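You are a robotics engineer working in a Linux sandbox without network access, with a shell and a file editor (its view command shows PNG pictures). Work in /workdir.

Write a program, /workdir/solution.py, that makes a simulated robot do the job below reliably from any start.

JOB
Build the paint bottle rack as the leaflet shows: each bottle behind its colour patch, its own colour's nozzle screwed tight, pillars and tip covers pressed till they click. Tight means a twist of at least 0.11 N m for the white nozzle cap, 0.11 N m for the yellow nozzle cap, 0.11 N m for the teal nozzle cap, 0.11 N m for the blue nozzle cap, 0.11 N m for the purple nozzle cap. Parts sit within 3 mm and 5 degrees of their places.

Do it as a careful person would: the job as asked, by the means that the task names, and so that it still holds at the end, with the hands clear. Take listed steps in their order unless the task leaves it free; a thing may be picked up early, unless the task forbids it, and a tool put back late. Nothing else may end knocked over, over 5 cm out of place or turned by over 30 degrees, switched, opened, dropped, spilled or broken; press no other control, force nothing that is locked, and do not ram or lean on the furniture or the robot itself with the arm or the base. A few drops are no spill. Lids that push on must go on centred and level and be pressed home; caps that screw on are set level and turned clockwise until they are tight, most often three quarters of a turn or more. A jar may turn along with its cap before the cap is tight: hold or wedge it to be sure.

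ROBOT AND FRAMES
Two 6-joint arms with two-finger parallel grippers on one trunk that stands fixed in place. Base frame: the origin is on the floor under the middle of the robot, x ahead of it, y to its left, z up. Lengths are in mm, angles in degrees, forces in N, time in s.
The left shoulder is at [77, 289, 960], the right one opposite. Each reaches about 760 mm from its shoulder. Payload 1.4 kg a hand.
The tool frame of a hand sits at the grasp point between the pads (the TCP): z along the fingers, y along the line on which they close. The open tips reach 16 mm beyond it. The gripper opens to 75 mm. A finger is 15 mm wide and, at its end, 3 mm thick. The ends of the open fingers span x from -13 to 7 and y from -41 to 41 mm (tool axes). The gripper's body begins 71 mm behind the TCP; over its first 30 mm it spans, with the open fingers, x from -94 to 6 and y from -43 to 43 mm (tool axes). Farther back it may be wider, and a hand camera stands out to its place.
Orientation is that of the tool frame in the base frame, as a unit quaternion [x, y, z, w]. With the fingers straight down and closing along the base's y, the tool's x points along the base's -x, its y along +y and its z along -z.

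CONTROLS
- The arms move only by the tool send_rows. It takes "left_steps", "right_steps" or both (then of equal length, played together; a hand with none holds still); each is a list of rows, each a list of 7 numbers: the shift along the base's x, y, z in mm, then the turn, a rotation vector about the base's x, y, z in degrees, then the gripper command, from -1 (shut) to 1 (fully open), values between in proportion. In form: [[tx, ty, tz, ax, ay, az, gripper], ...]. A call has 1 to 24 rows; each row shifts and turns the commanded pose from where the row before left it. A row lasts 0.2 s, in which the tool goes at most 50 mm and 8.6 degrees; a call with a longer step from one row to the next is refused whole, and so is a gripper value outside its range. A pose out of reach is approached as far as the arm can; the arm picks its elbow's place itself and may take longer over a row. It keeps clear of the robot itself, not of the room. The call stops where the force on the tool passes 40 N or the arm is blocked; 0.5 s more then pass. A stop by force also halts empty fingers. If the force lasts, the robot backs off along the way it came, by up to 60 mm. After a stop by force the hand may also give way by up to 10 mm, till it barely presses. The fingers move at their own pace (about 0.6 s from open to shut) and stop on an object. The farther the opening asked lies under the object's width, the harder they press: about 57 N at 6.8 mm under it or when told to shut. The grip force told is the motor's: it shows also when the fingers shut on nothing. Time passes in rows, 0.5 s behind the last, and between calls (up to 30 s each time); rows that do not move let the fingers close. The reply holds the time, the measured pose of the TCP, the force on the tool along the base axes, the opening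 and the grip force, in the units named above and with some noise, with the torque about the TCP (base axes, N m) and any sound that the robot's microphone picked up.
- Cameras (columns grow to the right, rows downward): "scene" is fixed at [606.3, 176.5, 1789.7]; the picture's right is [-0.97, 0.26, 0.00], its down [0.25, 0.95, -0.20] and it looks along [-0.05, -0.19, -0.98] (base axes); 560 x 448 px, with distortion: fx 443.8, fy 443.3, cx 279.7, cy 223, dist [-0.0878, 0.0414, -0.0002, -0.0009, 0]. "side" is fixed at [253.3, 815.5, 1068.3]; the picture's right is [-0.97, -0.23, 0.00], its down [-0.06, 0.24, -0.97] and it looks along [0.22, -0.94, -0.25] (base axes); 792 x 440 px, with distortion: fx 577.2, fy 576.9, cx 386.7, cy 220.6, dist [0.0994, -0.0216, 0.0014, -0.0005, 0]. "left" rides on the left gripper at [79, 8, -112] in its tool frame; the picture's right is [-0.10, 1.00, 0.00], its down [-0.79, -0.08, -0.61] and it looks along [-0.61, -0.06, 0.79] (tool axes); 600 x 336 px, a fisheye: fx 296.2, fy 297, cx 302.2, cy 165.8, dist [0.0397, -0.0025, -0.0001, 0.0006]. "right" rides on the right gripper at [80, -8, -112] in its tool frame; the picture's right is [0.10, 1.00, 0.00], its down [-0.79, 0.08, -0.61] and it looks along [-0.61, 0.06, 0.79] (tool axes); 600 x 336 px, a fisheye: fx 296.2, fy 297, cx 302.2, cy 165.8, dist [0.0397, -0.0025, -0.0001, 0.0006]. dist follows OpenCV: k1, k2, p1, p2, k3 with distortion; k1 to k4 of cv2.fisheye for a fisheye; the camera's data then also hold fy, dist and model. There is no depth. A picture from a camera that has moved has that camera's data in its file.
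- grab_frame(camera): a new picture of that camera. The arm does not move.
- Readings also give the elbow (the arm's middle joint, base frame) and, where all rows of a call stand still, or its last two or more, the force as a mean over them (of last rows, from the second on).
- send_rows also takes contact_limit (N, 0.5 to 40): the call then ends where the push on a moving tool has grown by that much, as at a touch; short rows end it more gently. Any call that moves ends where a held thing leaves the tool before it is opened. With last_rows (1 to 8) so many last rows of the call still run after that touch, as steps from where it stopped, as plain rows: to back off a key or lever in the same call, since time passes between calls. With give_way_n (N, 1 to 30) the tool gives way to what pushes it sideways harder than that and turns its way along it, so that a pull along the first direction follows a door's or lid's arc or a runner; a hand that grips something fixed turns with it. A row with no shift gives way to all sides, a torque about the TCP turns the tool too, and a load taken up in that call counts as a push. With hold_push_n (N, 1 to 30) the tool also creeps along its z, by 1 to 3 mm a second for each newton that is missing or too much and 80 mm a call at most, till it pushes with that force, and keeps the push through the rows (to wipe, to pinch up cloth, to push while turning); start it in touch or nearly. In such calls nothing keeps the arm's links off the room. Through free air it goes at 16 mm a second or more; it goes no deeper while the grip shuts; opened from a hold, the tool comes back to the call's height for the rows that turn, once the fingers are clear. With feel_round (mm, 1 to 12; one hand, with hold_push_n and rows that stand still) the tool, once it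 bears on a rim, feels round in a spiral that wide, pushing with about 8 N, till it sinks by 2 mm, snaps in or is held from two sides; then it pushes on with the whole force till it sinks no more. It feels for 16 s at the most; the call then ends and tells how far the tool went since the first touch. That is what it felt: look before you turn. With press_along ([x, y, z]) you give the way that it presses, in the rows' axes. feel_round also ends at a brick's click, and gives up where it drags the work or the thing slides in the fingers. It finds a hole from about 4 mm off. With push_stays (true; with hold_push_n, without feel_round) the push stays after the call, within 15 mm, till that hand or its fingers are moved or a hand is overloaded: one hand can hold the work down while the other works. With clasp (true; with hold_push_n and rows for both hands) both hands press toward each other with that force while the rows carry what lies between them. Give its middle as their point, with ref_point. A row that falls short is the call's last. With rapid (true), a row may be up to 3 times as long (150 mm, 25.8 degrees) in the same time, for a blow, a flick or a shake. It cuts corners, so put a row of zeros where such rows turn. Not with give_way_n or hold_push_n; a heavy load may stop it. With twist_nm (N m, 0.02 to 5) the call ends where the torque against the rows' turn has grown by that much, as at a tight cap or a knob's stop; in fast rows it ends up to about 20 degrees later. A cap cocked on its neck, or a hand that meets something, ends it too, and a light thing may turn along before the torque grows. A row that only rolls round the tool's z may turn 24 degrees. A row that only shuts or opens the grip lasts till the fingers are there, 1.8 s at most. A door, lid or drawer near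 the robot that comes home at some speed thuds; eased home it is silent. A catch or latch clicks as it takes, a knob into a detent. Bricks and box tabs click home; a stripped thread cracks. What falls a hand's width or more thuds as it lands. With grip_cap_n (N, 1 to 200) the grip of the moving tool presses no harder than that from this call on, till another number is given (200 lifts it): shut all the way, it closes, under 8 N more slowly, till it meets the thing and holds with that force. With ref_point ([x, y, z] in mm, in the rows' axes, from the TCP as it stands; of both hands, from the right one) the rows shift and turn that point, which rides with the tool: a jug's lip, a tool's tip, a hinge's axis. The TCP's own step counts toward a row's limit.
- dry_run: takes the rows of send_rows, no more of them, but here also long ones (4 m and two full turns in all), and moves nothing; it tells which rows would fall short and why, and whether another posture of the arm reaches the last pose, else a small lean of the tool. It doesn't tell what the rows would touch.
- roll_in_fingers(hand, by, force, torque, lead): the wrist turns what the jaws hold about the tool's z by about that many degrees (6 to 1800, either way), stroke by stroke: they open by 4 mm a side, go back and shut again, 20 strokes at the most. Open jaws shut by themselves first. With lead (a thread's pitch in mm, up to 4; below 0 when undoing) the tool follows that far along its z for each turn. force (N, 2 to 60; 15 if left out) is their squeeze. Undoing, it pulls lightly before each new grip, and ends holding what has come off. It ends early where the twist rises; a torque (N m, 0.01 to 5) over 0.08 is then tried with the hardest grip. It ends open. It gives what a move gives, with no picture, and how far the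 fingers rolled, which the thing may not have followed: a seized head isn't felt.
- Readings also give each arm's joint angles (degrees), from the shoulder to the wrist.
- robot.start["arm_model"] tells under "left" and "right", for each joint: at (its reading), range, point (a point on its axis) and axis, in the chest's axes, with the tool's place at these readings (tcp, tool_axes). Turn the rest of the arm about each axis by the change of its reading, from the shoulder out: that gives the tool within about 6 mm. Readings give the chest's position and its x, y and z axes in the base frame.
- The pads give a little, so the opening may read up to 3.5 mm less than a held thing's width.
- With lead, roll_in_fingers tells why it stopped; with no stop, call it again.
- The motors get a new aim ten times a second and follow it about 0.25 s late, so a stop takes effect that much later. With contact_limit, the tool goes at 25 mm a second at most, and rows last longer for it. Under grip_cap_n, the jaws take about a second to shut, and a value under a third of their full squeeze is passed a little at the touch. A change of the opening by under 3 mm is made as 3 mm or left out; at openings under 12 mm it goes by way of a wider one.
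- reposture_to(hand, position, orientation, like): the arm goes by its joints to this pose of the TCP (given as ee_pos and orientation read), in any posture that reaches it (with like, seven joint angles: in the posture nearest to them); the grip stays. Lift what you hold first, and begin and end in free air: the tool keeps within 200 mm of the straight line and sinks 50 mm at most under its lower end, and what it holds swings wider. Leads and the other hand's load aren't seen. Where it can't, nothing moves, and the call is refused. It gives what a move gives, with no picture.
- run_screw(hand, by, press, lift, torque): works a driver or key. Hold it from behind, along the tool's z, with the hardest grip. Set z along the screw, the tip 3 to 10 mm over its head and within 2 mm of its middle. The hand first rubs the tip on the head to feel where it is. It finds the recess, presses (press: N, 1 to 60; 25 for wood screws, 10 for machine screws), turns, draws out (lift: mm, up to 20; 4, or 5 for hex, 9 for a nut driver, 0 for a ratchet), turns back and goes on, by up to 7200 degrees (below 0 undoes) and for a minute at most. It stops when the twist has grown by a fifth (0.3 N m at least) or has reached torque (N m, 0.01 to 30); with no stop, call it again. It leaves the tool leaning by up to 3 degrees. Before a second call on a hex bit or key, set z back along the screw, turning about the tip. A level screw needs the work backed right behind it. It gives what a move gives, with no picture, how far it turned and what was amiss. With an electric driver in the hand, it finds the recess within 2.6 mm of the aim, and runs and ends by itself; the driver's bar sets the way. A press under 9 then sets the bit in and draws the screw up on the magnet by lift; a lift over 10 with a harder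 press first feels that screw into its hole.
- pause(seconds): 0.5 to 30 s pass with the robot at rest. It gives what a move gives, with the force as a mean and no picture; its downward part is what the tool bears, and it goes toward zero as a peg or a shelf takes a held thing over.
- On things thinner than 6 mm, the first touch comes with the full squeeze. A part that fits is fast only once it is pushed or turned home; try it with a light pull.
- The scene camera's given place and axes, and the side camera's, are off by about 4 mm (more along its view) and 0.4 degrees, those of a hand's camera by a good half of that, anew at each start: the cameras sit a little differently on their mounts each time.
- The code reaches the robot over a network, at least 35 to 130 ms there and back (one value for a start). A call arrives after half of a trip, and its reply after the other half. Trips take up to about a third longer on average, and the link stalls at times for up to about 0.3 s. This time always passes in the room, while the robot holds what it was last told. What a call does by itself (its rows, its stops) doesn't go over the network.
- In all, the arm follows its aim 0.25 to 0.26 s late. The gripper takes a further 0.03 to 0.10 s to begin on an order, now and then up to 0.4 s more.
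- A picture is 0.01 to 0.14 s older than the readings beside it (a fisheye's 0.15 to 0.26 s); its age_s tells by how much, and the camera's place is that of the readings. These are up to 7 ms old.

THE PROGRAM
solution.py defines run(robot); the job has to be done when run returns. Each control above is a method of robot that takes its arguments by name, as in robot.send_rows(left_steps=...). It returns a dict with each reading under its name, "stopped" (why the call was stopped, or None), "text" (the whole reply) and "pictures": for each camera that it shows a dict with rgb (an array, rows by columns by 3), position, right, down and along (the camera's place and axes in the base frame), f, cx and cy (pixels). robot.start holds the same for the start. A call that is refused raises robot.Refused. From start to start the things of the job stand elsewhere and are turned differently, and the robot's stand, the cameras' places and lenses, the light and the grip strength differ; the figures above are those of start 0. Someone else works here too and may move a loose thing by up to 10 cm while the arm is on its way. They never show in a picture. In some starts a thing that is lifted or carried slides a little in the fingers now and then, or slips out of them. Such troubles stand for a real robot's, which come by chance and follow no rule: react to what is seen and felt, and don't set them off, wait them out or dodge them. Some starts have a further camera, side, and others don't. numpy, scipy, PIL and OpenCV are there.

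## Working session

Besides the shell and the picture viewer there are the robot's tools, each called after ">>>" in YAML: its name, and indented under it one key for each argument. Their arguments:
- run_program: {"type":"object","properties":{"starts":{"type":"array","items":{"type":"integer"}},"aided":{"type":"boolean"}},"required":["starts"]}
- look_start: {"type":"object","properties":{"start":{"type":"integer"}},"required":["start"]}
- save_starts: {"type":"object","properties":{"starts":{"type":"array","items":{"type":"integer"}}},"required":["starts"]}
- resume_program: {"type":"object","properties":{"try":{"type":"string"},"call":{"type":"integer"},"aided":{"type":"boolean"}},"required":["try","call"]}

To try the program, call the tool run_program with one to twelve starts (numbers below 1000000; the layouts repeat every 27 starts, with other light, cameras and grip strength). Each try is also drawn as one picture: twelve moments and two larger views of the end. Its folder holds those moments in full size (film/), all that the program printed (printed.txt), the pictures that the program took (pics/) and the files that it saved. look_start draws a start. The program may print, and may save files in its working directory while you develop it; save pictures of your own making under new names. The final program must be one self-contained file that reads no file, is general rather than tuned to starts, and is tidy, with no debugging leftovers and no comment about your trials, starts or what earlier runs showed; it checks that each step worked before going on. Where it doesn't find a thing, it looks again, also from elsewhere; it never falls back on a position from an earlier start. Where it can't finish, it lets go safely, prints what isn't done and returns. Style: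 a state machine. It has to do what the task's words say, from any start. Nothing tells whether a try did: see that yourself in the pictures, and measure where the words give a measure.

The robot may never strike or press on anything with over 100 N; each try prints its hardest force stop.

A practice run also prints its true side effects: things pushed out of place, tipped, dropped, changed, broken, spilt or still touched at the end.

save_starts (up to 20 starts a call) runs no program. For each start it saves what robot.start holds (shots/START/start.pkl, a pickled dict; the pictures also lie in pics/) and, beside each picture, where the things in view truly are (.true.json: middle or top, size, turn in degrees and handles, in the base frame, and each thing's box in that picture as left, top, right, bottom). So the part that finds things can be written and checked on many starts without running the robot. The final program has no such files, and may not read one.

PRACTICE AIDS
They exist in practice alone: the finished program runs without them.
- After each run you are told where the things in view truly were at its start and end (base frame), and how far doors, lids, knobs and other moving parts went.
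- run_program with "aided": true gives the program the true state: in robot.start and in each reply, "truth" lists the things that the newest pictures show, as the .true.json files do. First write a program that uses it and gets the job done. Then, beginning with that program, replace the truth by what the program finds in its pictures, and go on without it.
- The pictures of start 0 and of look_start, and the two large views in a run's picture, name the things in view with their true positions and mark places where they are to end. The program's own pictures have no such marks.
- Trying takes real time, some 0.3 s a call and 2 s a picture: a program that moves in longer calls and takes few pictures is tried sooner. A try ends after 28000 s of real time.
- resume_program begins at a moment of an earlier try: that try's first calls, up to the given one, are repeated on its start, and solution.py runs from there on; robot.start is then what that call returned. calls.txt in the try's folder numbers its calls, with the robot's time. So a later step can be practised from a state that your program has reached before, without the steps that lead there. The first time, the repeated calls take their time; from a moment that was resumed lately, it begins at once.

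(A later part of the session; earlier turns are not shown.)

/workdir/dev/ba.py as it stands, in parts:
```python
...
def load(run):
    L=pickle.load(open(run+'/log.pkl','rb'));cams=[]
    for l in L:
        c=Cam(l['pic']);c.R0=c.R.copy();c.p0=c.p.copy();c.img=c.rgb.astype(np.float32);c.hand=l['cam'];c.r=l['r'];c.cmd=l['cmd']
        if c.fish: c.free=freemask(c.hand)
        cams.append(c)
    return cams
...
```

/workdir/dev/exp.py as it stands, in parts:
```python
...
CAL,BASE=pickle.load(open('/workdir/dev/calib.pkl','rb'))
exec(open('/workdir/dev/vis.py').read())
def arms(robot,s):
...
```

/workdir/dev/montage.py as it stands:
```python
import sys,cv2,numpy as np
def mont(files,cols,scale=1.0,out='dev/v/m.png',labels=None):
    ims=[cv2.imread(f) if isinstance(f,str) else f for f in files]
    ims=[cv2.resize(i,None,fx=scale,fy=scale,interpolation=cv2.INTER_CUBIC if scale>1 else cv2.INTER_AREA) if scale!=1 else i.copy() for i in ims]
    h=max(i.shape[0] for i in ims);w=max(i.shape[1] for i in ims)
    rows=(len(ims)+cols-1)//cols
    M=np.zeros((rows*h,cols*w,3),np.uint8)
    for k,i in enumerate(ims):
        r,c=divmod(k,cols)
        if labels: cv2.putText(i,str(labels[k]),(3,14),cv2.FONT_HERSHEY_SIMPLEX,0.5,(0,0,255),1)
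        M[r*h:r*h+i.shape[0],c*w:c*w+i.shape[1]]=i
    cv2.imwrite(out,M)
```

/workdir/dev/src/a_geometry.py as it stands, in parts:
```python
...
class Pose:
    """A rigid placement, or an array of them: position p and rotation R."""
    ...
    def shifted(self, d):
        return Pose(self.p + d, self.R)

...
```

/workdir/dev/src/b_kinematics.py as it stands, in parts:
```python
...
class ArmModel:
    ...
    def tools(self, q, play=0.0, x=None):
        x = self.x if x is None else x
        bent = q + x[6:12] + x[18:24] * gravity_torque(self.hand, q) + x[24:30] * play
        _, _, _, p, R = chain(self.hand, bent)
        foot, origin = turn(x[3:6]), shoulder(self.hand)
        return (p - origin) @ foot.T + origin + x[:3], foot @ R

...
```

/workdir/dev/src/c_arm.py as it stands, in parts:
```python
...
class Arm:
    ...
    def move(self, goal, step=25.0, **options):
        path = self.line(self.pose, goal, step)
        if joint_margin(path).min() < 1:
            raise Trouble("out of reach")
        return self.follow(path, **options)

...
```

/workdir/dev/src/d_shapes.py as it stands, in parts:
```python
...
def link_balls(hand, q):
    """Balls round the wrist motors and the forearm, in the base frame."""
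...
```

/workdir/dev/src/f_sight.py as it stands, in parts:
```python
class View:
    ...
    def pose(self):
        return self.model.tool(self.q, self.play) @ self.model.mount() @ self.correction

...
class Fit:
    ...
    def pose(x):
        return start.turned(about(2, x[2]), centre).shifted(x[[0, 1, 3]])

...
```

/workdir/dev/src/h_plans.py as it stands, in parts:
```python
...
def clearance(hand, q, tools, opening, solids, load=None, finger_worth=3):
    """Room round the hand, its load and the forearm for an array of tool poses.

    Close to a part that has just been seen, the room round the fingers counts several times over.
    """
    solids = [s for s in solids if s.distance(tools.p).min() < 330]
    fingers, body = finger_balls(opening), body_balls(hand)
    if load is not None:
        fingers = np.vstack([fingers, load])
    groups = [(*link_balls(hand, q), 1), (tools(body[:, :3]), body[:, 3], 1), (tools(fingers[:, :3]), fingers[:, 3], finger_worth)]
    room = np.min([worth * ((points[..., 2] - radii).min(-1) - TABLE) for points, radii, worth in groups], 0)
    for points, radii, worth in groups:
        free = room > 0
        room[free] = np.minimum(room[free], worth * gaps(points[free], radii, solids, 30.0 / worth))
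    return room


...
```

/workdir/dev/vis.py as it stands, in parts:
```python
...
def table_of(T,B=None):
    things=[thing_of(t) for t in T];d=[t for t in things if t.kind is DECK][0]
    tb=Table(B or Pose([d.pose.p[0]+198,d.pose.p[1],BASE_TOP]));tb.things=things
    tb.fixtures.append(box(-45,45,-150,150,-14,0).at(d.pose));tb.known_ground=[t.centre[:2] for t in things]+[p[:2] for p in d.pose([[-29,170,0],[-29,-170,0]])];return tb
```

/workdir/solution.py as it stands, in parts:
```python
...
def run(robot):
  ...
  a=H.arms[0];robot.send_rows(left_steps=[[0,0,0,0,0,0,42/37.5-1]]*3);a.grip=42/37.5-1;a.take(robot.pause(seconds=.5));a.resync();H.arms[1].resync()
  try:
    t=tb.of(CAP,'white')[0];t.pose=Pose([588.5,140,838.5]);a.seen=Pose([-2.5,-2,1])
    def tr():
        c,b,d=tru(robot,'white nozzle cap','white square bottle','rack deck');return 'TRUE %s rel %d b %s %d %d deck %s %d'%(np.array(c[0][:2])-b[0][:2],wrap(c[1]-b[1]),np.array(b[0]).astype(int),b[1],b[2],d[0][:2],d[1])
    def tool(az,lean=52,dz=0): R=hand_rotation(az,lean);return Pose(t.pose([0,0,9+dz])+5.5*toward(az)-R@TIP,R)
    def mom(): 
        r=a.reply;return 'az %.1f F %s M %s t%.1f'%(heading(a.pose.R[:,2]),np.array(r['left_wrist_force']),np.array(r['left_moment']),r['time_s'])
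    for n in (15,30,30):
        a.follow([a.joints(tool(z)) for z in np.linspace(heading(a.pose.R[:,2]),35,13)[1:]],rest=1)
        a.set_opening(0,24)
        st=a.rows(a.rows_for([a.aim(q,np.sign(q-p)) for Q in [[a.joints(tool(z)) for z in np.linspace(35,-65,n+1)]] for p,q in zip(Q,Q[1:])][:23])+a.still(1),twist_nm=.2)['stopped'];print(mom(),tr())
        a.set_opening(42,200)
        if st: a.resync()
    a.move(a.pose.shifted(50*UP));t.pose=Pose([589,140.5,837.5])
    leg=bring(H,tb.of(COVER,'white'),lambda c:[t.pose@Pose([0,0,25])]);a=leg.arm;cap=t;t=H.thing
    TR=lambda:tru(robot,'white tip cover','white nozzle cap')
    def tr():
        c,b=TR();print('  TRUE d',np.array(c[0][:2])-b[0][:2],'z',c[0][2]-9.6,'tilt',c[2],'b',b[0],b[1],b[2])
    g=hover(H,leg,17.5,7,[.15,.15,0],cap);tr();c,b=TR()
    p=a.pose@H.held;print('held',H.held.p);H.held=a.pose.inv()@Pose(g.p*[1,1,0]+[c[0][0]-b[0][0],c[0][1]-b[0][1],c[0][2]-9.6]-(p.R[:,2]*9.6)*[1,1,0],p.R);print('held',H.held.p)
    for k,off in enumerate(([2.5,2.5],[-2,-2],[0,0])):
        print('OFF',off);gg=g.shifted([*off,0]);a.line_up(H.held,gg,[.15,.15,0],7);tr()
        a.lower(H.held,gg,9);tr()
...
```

>>> resume_program:
  try: "020_start0"
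  call: 444
  aided: true

```text
start 0: the program ran to its end; ended at 646 s after 44 calls; force stops 0; side effects: none; picture: runs/022_start0/film.png
truly, at the start (base frame, mm): rack deck middle [399.0, -4.0, 738.0], turned -87.0 degrees; white square bottle middle [388.0, 232.0, 774.0], turned -173.0 degrees; yellow square bottle middle [498.0, 247.0, 774.0], turned -83.0 degrees; teal square bottle middle [382.0, 304.0, 774.0], turned -69.0 degrees; blue square bottle middle [617.0, 241.0, 774.0], turned -90.0 degrees; purple square bottle middle [456.0, 319.0, 774.0], turned -175.0 degrees; rack pillar middle [499.0, 143.0, 747.0], turned -108.0 degrees; rack pillar middle [470.0, 59.0, 747.0], turned -108.0 degrees; rack pillar middle [483.0, -65.0, 729.0], turned 173.0 degrees; rack pillar middle [480.0, -162.0, 729.0], turned -154.0 degrees; white nozzle cap middle [371.0, -273.0, 735.0], turned -102.0 degrees; white tip cover middle [638.0, -320.0, 729.0], turned -123.0 degrees; yellow nozzle cap middle [777.0, -221.0, 735.0], turned -168.0 degrees; yellow tip cover middle [648.0, -258.0, 729.0], turned -108.0 degrees; teal nozzle cap middle [695.0, -210.0, 735.0], turned 81.0 degrees; teal tip cover middle [467.0, -232.0, 729.0], turned -112.0 degrees
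truly, at the end (base frame, mm): rack deck middle [589.0, 20.0, 788.0], turned -90.0 degrees; white square bottle middle [589.0, 140.0, 796.0], turned 176.0 degrees; yellow square bottle middle [589.0, 79.0, 796.0], turned -90.0 degrees; teal square bottle middle [382.0, 304.0, 774.0], turned -69.0 degrees; blue square bottle middle [588.0, -40.0, 796.0], turned -90.0 degrees; purple square bottle middle [456.0, 319.0, 774.0], turned -175.0 degrees; rack pillar middle [572.0, 181.0, 769.0], turned -103.0 degrees; rack pillar middle [608.0, 181.0, 769.0], turned -75.0 degrees; rack pillar middle [571.0, -141.0, 769.0], turned -78.0 degrees; rack pillar middle [607.0, -141.0, 769.0], turned -84.0 degrees; white nozzle cap middle [589.0, 140.0, 859.0], turned 27.0 degrees; white tip cover middle [453.0, 219.0, 727.0], turned -11.0 degrees; yellow nozzle cap middle [777.0, -221.0, 735.0], turned -168.0 degrees; yellow tip cover middle [648.0, -258.0, 729.0], turned -108.0 degrees; teal nozzle cap middle [695.0, -210.0, 735.0], turned 81.0 degrees; teal tip cover middle [467.0, -232.0, 729.0], turned -112.0 degrees
```

```bash
cd /workdir; cut -c1-200 runs/022_start0/log.txt | grep -v '^  File\|^    ~\|^    [a-z_]*[=.(]\|look\|(42,\|STOP' | sed 's/  */ /g'; tail -n 1 runs/022_start0/calls.txt
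```

```text
 set_opening (0, 24) -> 29.7 22.3
 take ['stopped in row 12 (left hand): the torque grew by the amount asked; the commanded pose is now the measured one']
az -35.7 F [ 4.2 -0.8 0.6] M [-0.03 0.04 -0.12] t587.7 TRUE [0. 0.] rel -149 b [590 141 797] 176 1 deck [589.0, 21.0] -90
 set_opening (0, 24) -> 29.7 19.6
 take ['stopped in row 4 (left hand): the torque grew by the amount asked; the commanded pose is now the measured one']
az 30.7 F [-7.4 3.7 -0.9] M [-0.01 -0.1 -0.07] t595.3 TRUE [0. 1.] rel -149 b [588 140 798] 176 1 deck [588.0, 20.0] -90
 set_opening (0, 24) -> 29.7 20.1
 take ['stopped in row 3 (left hand): the torque grew by the amount asked; the commanded pose is now the measured one']
az 31.9 F [-6.3 5.1 -1.3] M [-0.02 -0.09 -0.08] t603.0 TRUE [0. 0.] rel -149 b [588 140 798] 176 0 deck [588.0, 20.0] -90
LEG white cover right -3/45 60/45 False 22 [455. 210. 720.]
 anchor [ 0.1 -0.8 -0.8 -0. 0.1 -0.1] n5 s0.62 d[2.1 2.9 1.9]
 refit [-0.6 1.8 -0. 3.2] n40 s0.98 d[0.7 0.1 8. ]
 line_up True [ -5.4 0.7 -13.8 -0.2 1.5 -0.3] t618
 lower [-0.8 0.5 -2. -0.2 0.3 -0.3]
 set_opening (0, 200) -> 12.5 56.9
 see_held [-0.2 -0.2 0.8 -0. -0. 0. ] n17 s0.74 d[0.4 0.2 0.8]
 anchor [-0.8 1.2 -2. -0.4 -0.1 -0. ] n34 s0.76 d[0.6 1.4 1. ]
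 lower [ 3.7 -1.1 -7.6 0.1 -0.2 -0.3]
 set_opening (22.4, 200) -> 22.4 0.0
LEG white cover left -14/45 -15/45 True 10 [589. 140.5 862.5]
 anchor [-5.9 5.2 1.8 -0. 0.2 0.1] n224 s0.85 d[1.1 1.1 0.7]
Traceback (most recent call last):
<run_path>.Trouble: the white cover is not where it was
488 646.3 s grab_frame
```

```bash
cd /workdir; ls runs/022_start0/film; python3 - <<'E'
import sys,glob;sys.path.insert(0,'dev')
from montage import mont
import cv2
F=sorted(glob.glob('runs/022_start0/film/*'))[-2:]
I=[cv2.resize(cv2.imread(f),(800,int(800*cv2.imread(f).shape[0]/cv2.imread(f).shape[1]))) for f in F]
I+=[cv2.resize(cv2.imread(f),(800,448)) for f in sorted(glob.glob('runs/022_start0/v*.png'))[2:4]]
mont(I,2)
E
```

```text
00_574s.png
01_574s.png
02_588s.png
03_588s.png
04_595s.png
05_595s.png
06_603s.png
07_603s.png
08_637s.png
09_637s.png
10_646s.png
11_646s.png
```

View /workdir/dev/v/m.png

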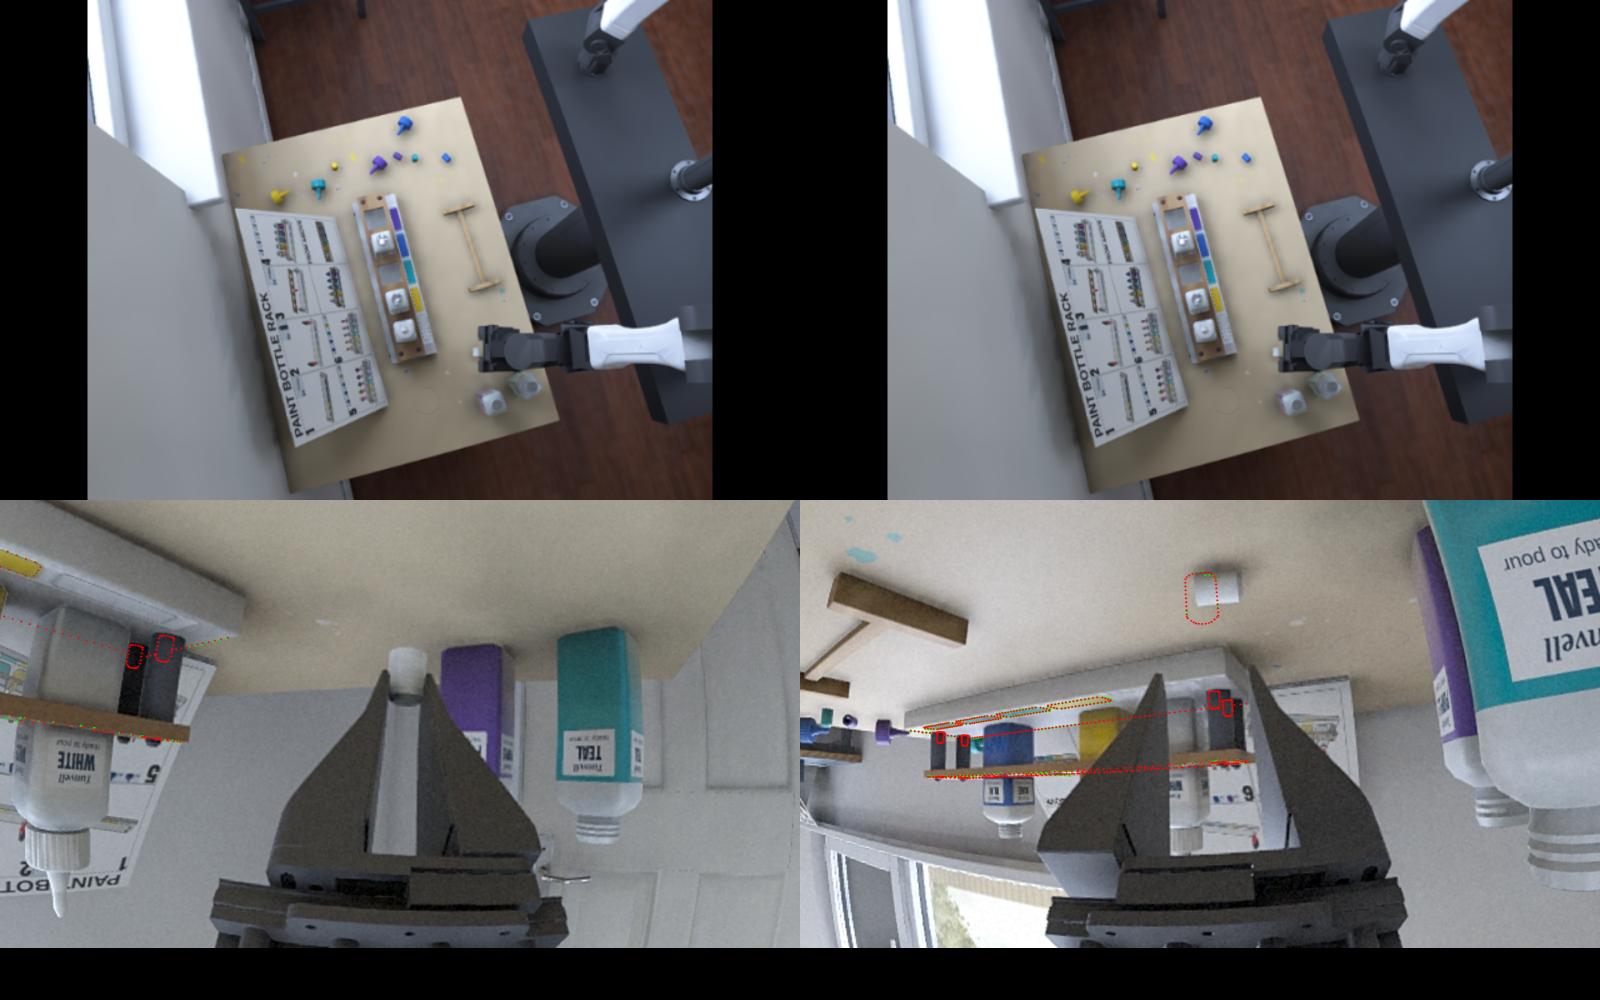

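```bash
cd /workdir; sed -n '445,470p' runs/022_start0/calls.txt | tr '\n' ';' ; python3 - <<'E'
s=open('dev/src/h_plans.py').read()
s=s.replace("groups = [(*link_balls(hand, q), 1), (tools(body[:, :3]), body[:, 3], 1),","groups = [(*link_balls(hand, q), 1), (tools(body[:, :3]), body[:, 3] + 4, 1),")
open('dev/src/h_plans.py','w').write(s)
s=open('dev/vis.py').read()
s=s.replace("tb.fixtures.append(box(-45,45,-150,150,-14,0).at(d.pose))","tb.fixtures+=[box(-42,42,y-12,y+12,-14,0).at(d.pose) for y in (-93,93)]+[box(-8,8,-100,100,-14,0).at(d.pose)]")
open('dev/vis.py','w').write(s)
s=open('solution.py').read()
a=s.index("    for n in (15");b=s.index("    leg=bring")
s=s[:a]+"    a.move(a.pose.shifted(50*UP));t.pose=Pose([589,140.5,837.5])\n"+s[b:]
open('solution.py','w').write(s)
E
```

```text
445 576.1 s send_rows;446 577.2 s pause;447 578.0 s reposture_to;448 578.7 s reposture_to;449 581.9 s send_rows;450 583.3 s send_rows;451 587.7 s send_rows;452 587.8 s grab_frame;453 588.8 s send_rows;454 589.5 s reposture_to;455 592.7 s send_rows;456 594.1 s send_rows;457 595.3 s send_rows;458 595.4 s grab_frame;459 596.3 s send_rows;460 597.1 s reposture_to;461 600.3 s send_rows;462 601.8 s send_rows;463 603.0 s send_rows;464 603.1 s grab_frame;465 604.0 s send_rows;466 604.8 s reposture_to;467 606.2 s send_rows;468 611.2 s send_rows;469 614.9 s send_rows;470 614.9 s grab_frame;
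```

>>> resume_program:
  try: "022_start0"
  call: 466
  aided: true

```text
start 0: the program ran to its end; ended at 701 s after 85 calls; force stops 0; side effects: none; picture: runs/023_start0/film.png
truly, at the start (base frame, mm): rack deck middle [399.0, -4.0, 738.0], turned -87.0 degrees; white square bottle middle [388.0, 232.0, 774.0], turned -173.0 degrees; yellow square bottle middle [498.0, 247.0, 774.0], turned -83.0 degrees; teal square bottle middle [382.0, 304.0, 774.0], turned -69.0 degrees; blue square bottle middle [617.0, 241.0, 774.0], turned -90.0 degrees; purple square bottle middle [456.0, 319.0, 774.0], turned -175.0 degrees; rack pillar middle [499.0, 143.0, 747.0], turned -108.0 degrees; rack pillar middle [470.0, 59.0, 747.0], turned -108.0 degrees; rack pillar middle [483.0, -65.0, 729.0], turned 173.0 degrees; rack pillar middle [480.0, -162.0, 729.0], turned -154.0 degrees; white nozzle cap middle [371.0, -273.0, 735.0], turned -102.0 degrees; white tip cover middle [638.0, -320.0, 729.0], turned -123.0 degrees; yellow nozzle cap middle [777.0, -221.0, 735.0], turned -168.0 degrees; yellow tip cover middle [648.0, -258.0, 729.0], turned -108.0 degrees; teal nozzle cap middle [695.0, -210.0, 735.0], turned 81.0 degrees; teal tip cover middle [467.0, -232.0, 729.0], turned -112.0 degrees
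truly, at the end (base frame, mm): rack deck middle [589.0, 20.0, 788.0], turned -90.0 degrees; white square bottle middle [589.0, 140.0, 796.0], turned 176.0 degrees; yellow square bottle middle [589.0, 79.0, 796.0], turned -90.0 degrees; teal square bottle middle [382.0, 304.0, 774.0], turned -69.0 degrees; blue square bottle middle [588.0, -40.0, 796.0], turned -90.0 degrees; purple square bottle middle [456.0, 319.0, 774.0], turned -175.0 degrees; rack pillar middle [572.0, 181.0, 769.0], turned -103.0 degrees; rack pillar middle [608.0, 181.0, 769.0], turned -75.0 degrees; rack pillar middle [571.0, -141.0, 769.0], turned -78.0 degrees; rack pillar middle [607.0, -141.0, 769.0], turned -84.0 degrees; white nozzle cap middle [589.0, 140.0, 859.0], turned 28.0 degrees; white tip cover middle [589.0, 140.0, 877.0], turned -75.0 degrees; yellow nozzle cap middle [777.0, -221.0, 735.0], turned -168.0 degrees; yellow tip cover middle [648.0, -258.0, 729.0], turned -108.0 degrees; teal nozzle cap middle [695.0, -210.0, 735.0], turned 81.0 degrees; teal tip cover middle [467.0, -232.0, 729.0], turned -112.0 degrees
```

```bash
cd /workdir; cut -c1-200 runs/023_start0/log.txt | grep -v '^  File\|^    ~\|^    [a-z_]*[=.(]\|look\|(42,\|STOP' | sed 's/  */ /g'; tail -n 1 runs/023_start0/calls.txt
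```

```text
LEG white cover right -3/37 45/37 False 21 [440. 165. 720.]
 anchor [ 0.9 -1.2 -0.6 -0.2 0.1 -0.2] n5 s0.71 d[2.2 2.8 2. ]
 refit [-1. 1.7 -0. 3.5] n41 s0.98 d[0.7 0.1 8. ]
 line_up True [ -4.4 0.7 -13.6 -0.2 1.2 -0.5] t622
 lower [-1.4 0.8 -5.5 -0.1 0.5 -0.4]
 set_opening (0, 200) -> 12.5 56.6
 see_held [ 0. -0.4 0.4 0. 0.1 -0. ] n24 s0.92 d[0.4 0.1 0.6]
 anchor [-2.3 1.7 -1.3 -0.2 0.3 -0.1] n109 s0.86 d[0.4 1. 0.5]
 lower [ 4.5 1.3 -5.5 0.6 -0.7 -0.1]
 set_opening (22.4, 200) -> 22.4 0.1
LEG white cover left -15/45 -15/45 True 10 [589. 140.5 862.5]
 anchor [-5.1 3.5 1.5 -0.1 0.2 0.1] n194 s0.85 d[1.1 1.2 0.7]
 refit [-0.6 3.5 0. 1.3] n39 s0.93 d[0.7 0.2 8. ]
 line_up True [-5.1 2.7 -9.7 0.7 1.8 0. ] t651
 lower [-0.5 1.6 -0. 0.3 0.6 0.1]
 set_opening (0, 200) -> 12.5 57.0
 see_held [ 1.9 0.7 1.1 0. -0.1 -0. ] n16 s0.70 d[0.4 0.2 0.7]
 see_held [ 0.2 0.2 -0.3 -0. 0.1 0. ] n20 s0.87 d[0.4 0.2 0.6]
 anchor [0.5 0.3 3.8 0.4 0.5 0.3] n81 s0.80 d[1. 0.6 1. ]
 refit [ 0.6 2.3 -0. 1.4] n54 s0.68 d[0.3 0.1 3. ]
 line_up True [-1.4 0.3 -7.3 -0.2 -0.6 -0.2] t664
 see_held [ 0.1 -0. -0.2 -0. -0. 0. ] n20 s0.87 d[0.4 0.1 0.6]
 anchor [ 0.2 0. 1.5 0.1 -0. 0.2] n88 s0.86 d[0.9 0.6 0.9]
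 refit [ 0. 0.3 -0. 1.5] n54 s0.64 d[0.3 0.1 3. ]
 line_up True [-1.8 0.3 -8.7 -0.2 -0.5 -0.3] t665
 TRUE d [ 5. -1.] z 885.4 tilt 1 b [589.0, 140.0, 859.0] 27.0 0
held [12.25 0.21 16.87]
held [12.31 0.32 21.43]
OFF [2.5, 2.5]
 line_up True [-0.8 0.3 -5. -0.9 -0.9 -0.8] t668
 TRUE d [2. 2.] z 884.4 tilt 1 b [589.0, 140.0, 859.0] 27.0 0
 lower [ 0.5 -0.2 1.8 -1. -1.6 -0.8]
 TRUE d [2. 2.] z 880.4 tilt 1 b [589.0, 140.0, 859.0] 27.0 0
OFF [-2, -2]
 line_up True [-0.7 0. -4.4 0.4 -0.8 0.4] t673
 TRUE d [-2. -2.] z 884.4 tilt 1 b [589.0, 140.0, 859.0] 27.0 0
 lower [-0.2 -0.3 1.5 0.3 -1.3 0.4]
 TRUE d [-2. -2.] z 880.4 tilt 1 b [589.0, 140.0, 859.0] 27.0 0
OFF [0, 0]
 line_up True [-0.9 0.7 -6.5 0.3 -0.3 0.2] t682
 TRUE d [ 0. -2.] z 887.4 tilt 1 b [589.0, 140.0, 859.0] 27.0 0
 lower [ 1.1 0.9 5.5 0. -1.5 0.3]
 TRUE d [-1. -1.] z 875.4 tilt 2 b [588.0, 139.0, 859.0] 27.0 1
 TRUE d [0. 0.] z 868.4 tilt 1 b [590.0, 140.0, 859.0] 28.0 0
 F 2 [-1.8 0.7 -3.6 0.1 0.4 -0.1] [3.89, -0.95, 4.55]
 TRUE d [0. 0.] z 868.4 tilt 1 b [591.0, 140.0, 859.0] 28.0 1
 F 4 [-1.1 0.3 -1.7 0.1 0.1 -0.1] [0.28, -0.2, 6.45]
 TRUE d [1. 0.] z 868.4 tilt 1 b [590.0, 140.0, 859.0] 28.0 1
 F 6 [-0.4 0.4 -0.7 0.1 -0.1 -0.1] [1.68, -0.54, 8.67]
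 TRUE d [1. 0.] z 868.4 tilt 1 b [590.0, 140.0, 859.0] 28.0 1
 F 8 [-0.2 -0.8 0.6 0.1 -0.2 -0.2] [1.89, -0.86, 10.92]
 TRUE d [1. 0.] z 868.4 tilt 1 b [590.0, 140.0, 859.0] 28.0 0
 take ['heard: snap']
 F 10 [ 2.7 0.7 3. -0. -0.7 -0. ] [0.99, -0.3, 11.63]
 TRUE d [0. 0.] z 867.4 tilt 1 b [589.0, 140.0, 859.0] 28.0 0
 set_opening (22.4, 200) -> 22.4 0.1
 TRUE d [0. 0.] z 867.4 tilt 0 b [589.0, 140.0, 859.0] 28.0 0
551 701.4 s grab_frame
```

```bash
cd /workdir; python3 - <<'E'
import sys,glob,json,pickle;sys.path.insert(0,'dev')
from montage import mont
import cv2,numpy as np
I=[];L=[]
for s in list(range(29))+[54,1000]:
    im=cv2.imread('shots/%d/pics/000_scene.png'%s);T=json.load(open('shots/%d/pics/000_scene.true.json'%s))['things']
    b=np.array([t['box'] for t in T]);c=(b[:,:2].min(0)+b[:,2:].max(0))//2
    I.append(cv2.resize(cv2.getRectSubPix(im,(320,320),tuple(map(float,c))),(200,200),interpolation=cv2.INTER_AREA));L.append(s)
    d=pickle.load(open('shots/%d/start.pkl'%s,'rb'))
    if s<27: print(s,np.array(d['left_ee_pos']).round(),np.array(d['right_ee_pos']).round(),end='; ')
mont(I,8,1,labels=L)
E
```

```text
0 [317.  98. 976.] [ 245. -482.  997.]; 1 [318.  94. 942.] [ 314. -107.  941.]; 2 [308. 130. 965.] [ 254. -474.  966.]; 3 [268. 462. 966.] [ 321. -527.  943.]; 4 [324.  81. 941.] [ 352. -319.  970.]; 5 [367. 148. 942.] [ 293. -156. 1023.]; 6 [358. 471. 943.] [ 232. -496.  980.]; 7 [282. 428. 978.] [ 235. -493. 1005.]; 8 [372. 450. 944.] [ 324. -226.  984.]; 9 [298. 152. 986.] [ 364. -149.  941.]; 10 [350. 187. 942.] [ 269. -459.  962.]; Traceback (most recent call last):
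  File "<stdin>", line 7, in <module>
KeyError: 'box'
```

View /workdir/dev/v/m.png

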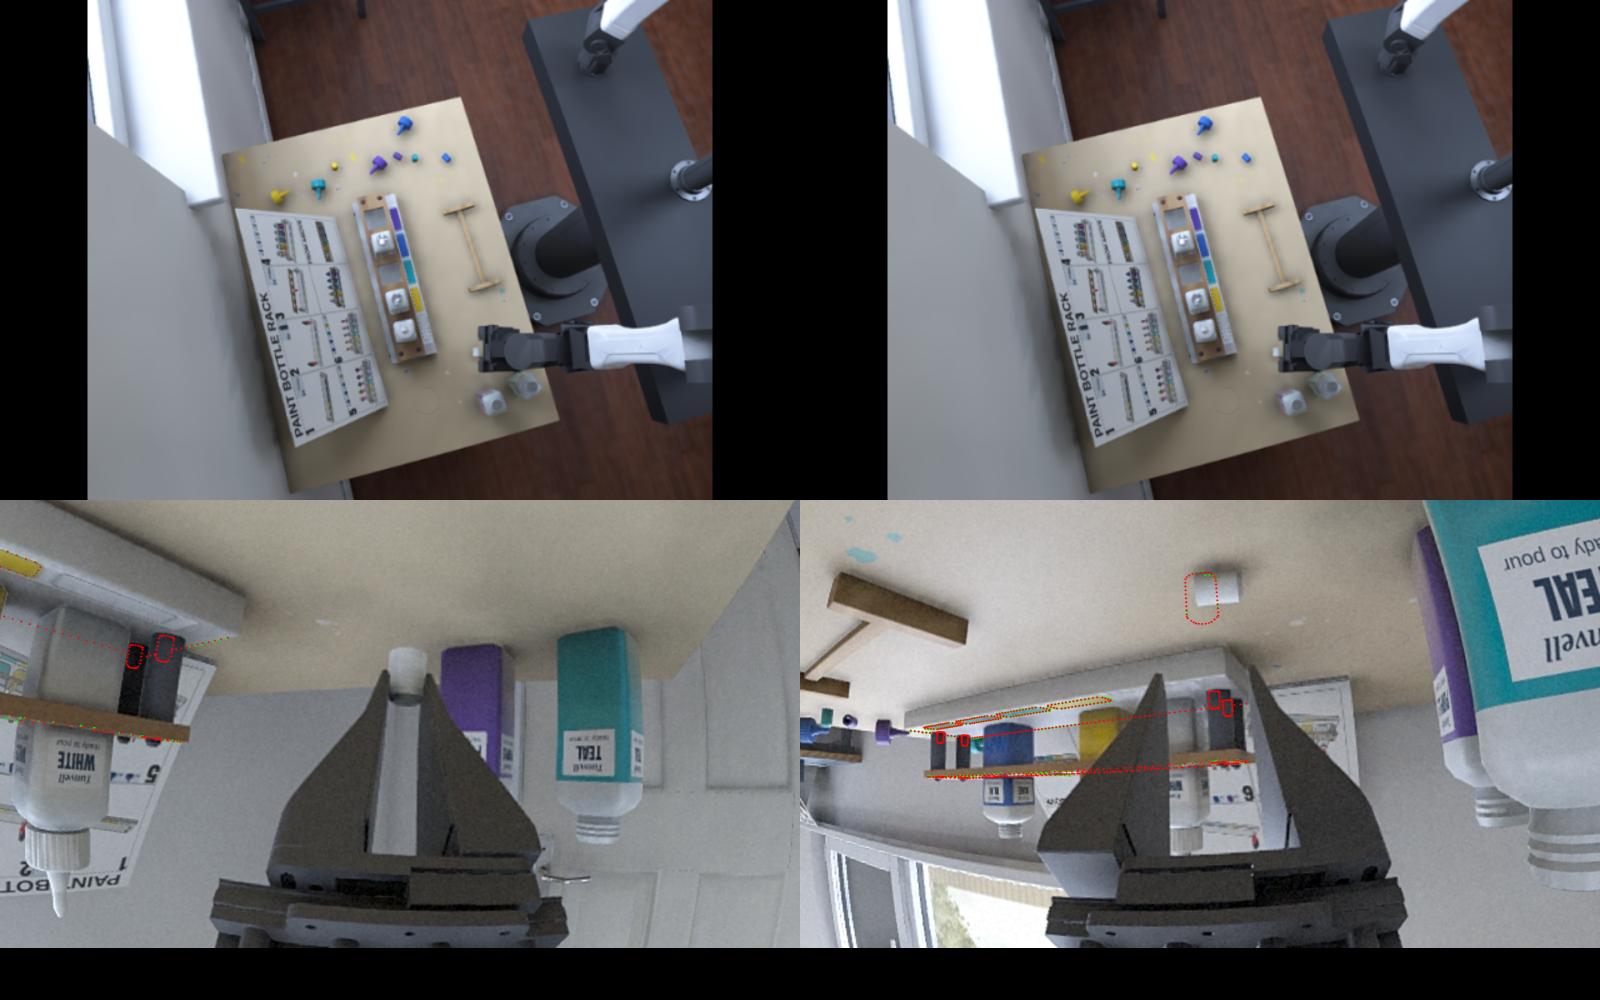

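```bash
cd /workdir; ls; ls dev dev/src; wc -l dev/src/*.py dev/*.py; cat solution.py
```

```text
dev
pics
runs
shots
solution.py
start0
dev:
__pycache__
a1.py
a2.py
a3.py
a4.py
a5.py
a6.py
a7.py
a8.py
b1.py
b2.py
b3.py
b4.py
b5.py
b6.py
b7.py
b8.py
ba.pkl
ba.py
bench.pkl
c1.py
c2.py
c3.py
c4.py
calib.pkl
cam.py
exp.py
exp2.py
explore.py
explore2.py
kin.py
m.py
montage.py
obs.pkl
src
v
views.pkl
vis.py

dev/src:
a_geometry.py
b_kinematics.py
c_arm.py
d_shapes.py
e_parts.py
f_sight.py
g_table.py
h_plans.py
j_hands.py
    96 dev/src/a_geometry.py
   130 dev/src/b_kinematics.py
   166 dev/src/c_arm.py
    82 dev/src/d_shapes.py
   145 dev/src/e_parts.py
   152 dev/src/f_sight.py
   101 dev/src/g_table.py
   164 dev/src/h_plans.py
   131 dev/src/j_hands.py
    19 dev/a1.py
     9 dev/a2.py
    46 dev/a3.py
    45 dev/a4.py
    10 dev/a5.py
    46 dev/a6.py
    19 dev/a7.py
    19 dev/a8.py
    21 dev/b1.py
    24 dev/b2.py
    12 dev/b3.py
    21 dev/b4.py
    13 dev/b5.py
    34 dev/b6.py
    12 dev/b7.py
    40 dev/b8.py
   113 dev/ba.py
    26 dev/c1.py
    31 dev/c2.py
    27 dev/c3.py
    14 dev/c4.py
    37 dev/cam.py
    52 dev/exp.py
    68 dev/exp2.py
    28 dev/explore.py
    33 dev/explore2.py
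    47 dev/kin.py
    13 dev/m.py
    12 dev/montage.py
    58 dev/vis.py
  2116 total
exec(open('/workdir/dev/exp2.py').read())
def run(robot):
  H=setup(robot,0,'/workdir/runs/019_start0/cap.pkl');tb=H.table;B=tb.base
  a=H.arms[0];robot.send_rows(left_steps=[[0,0,0,0,0,0,42/37.5-1]]*3);a.grip=42/37.5-1;a.take(robot.pause(seconds=.5));a.resync();H.arms[1].resync()
  try:
    t=tb.of(CAP,'white')[0];t.pose=Pose([588.5,140,838.5]);a.seen=Pose([-2.5,-2,1])
    def tr():
        c,b,d=tru(robot,'white nozzle cap','white square bottle','rack deck');return 'TRUE %s rel %d b %s %d %d deck %s %d'%(np.array(c[0][:2])-b[0][:2],wrap(c[1]-b[1]),np.array(b[0]).astype(int),b[1],b[2],d[0][:2],d[1])
    def tool(az,lean=52,dz=0): R=hand_rotation(az,lean);return Pose(t.pose([0,0,9+dz])+5.5*toward(az)-R@TIP,R)
    def mom(): 
        r=a.reply;return 'az %.1f F %s M %s t%.1f'%(heading(a.pose.R[:,2]),np.array(r['left_wrist_force']),np.array(r['left_moment']),r['time_s'])
    a.move(a.pose.shifted(50*UP));t.pose=Pose([589,140.5,837.5])
    leg=bring(H,tb.of(COVER,'white'),lambda c:[t.pose@Pose([0,0,25])]);a=leg.arm;cap=t;t=H.thing
    TR=lambda:tru(robot,'white tip cover','white nozzle cap')
    def tr():
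        c,b=TR();print('  TRUE d',np.array(c[0][:2])-b[0][:2],'z',c[0][2]-9.6,'tilt',c[2],'b',b[0],b[1],b[2])
    g=hover(H,leg,17.5,7,[.15,.15,0],cap);tr();c,b=TR()
    p=a.pose@H.held;print('held',H.held.p);H.held=a.pose.inv()@Pose(g.p*[1,1,0]+[c[0][0]-b[0][0],c[0][1]-b[0][1],c[0][2]-9.6]-(p.R[:,2]*9.6)*[1,1,0],p.R);print('held',H.held.p)
    for k,off in enumerate(([2.5,2.5],[-2,-2],[0,0])):
        print('OFF',off);gg=g.shifted([*off,0]);a.line_up(H.held,gg,[.15,.15,0],7);tr()
        a.lower(H.held,gg,9);tr()
        if k<2: a.move(g.shifted(9*UP)@H.held.inv(),step=5,rest=2)
    a.move(g.shifted(-15*UP)@H.held.inv(),step=4);tr()
    for F in (2,4,6,8,10,12,14,16,18,20,22):
        press_home(H,a,g.shifted(-17*UP),(F,));tr()
        if a.heard: break
    H.look(a);t.pose=leg.goal;t.fitted=True;H.let_go(a,25);H.look(a);tr()
  except Exception:
    import traceback;traceback.print_exc(file=sys.stdout)
  flush_views()
```

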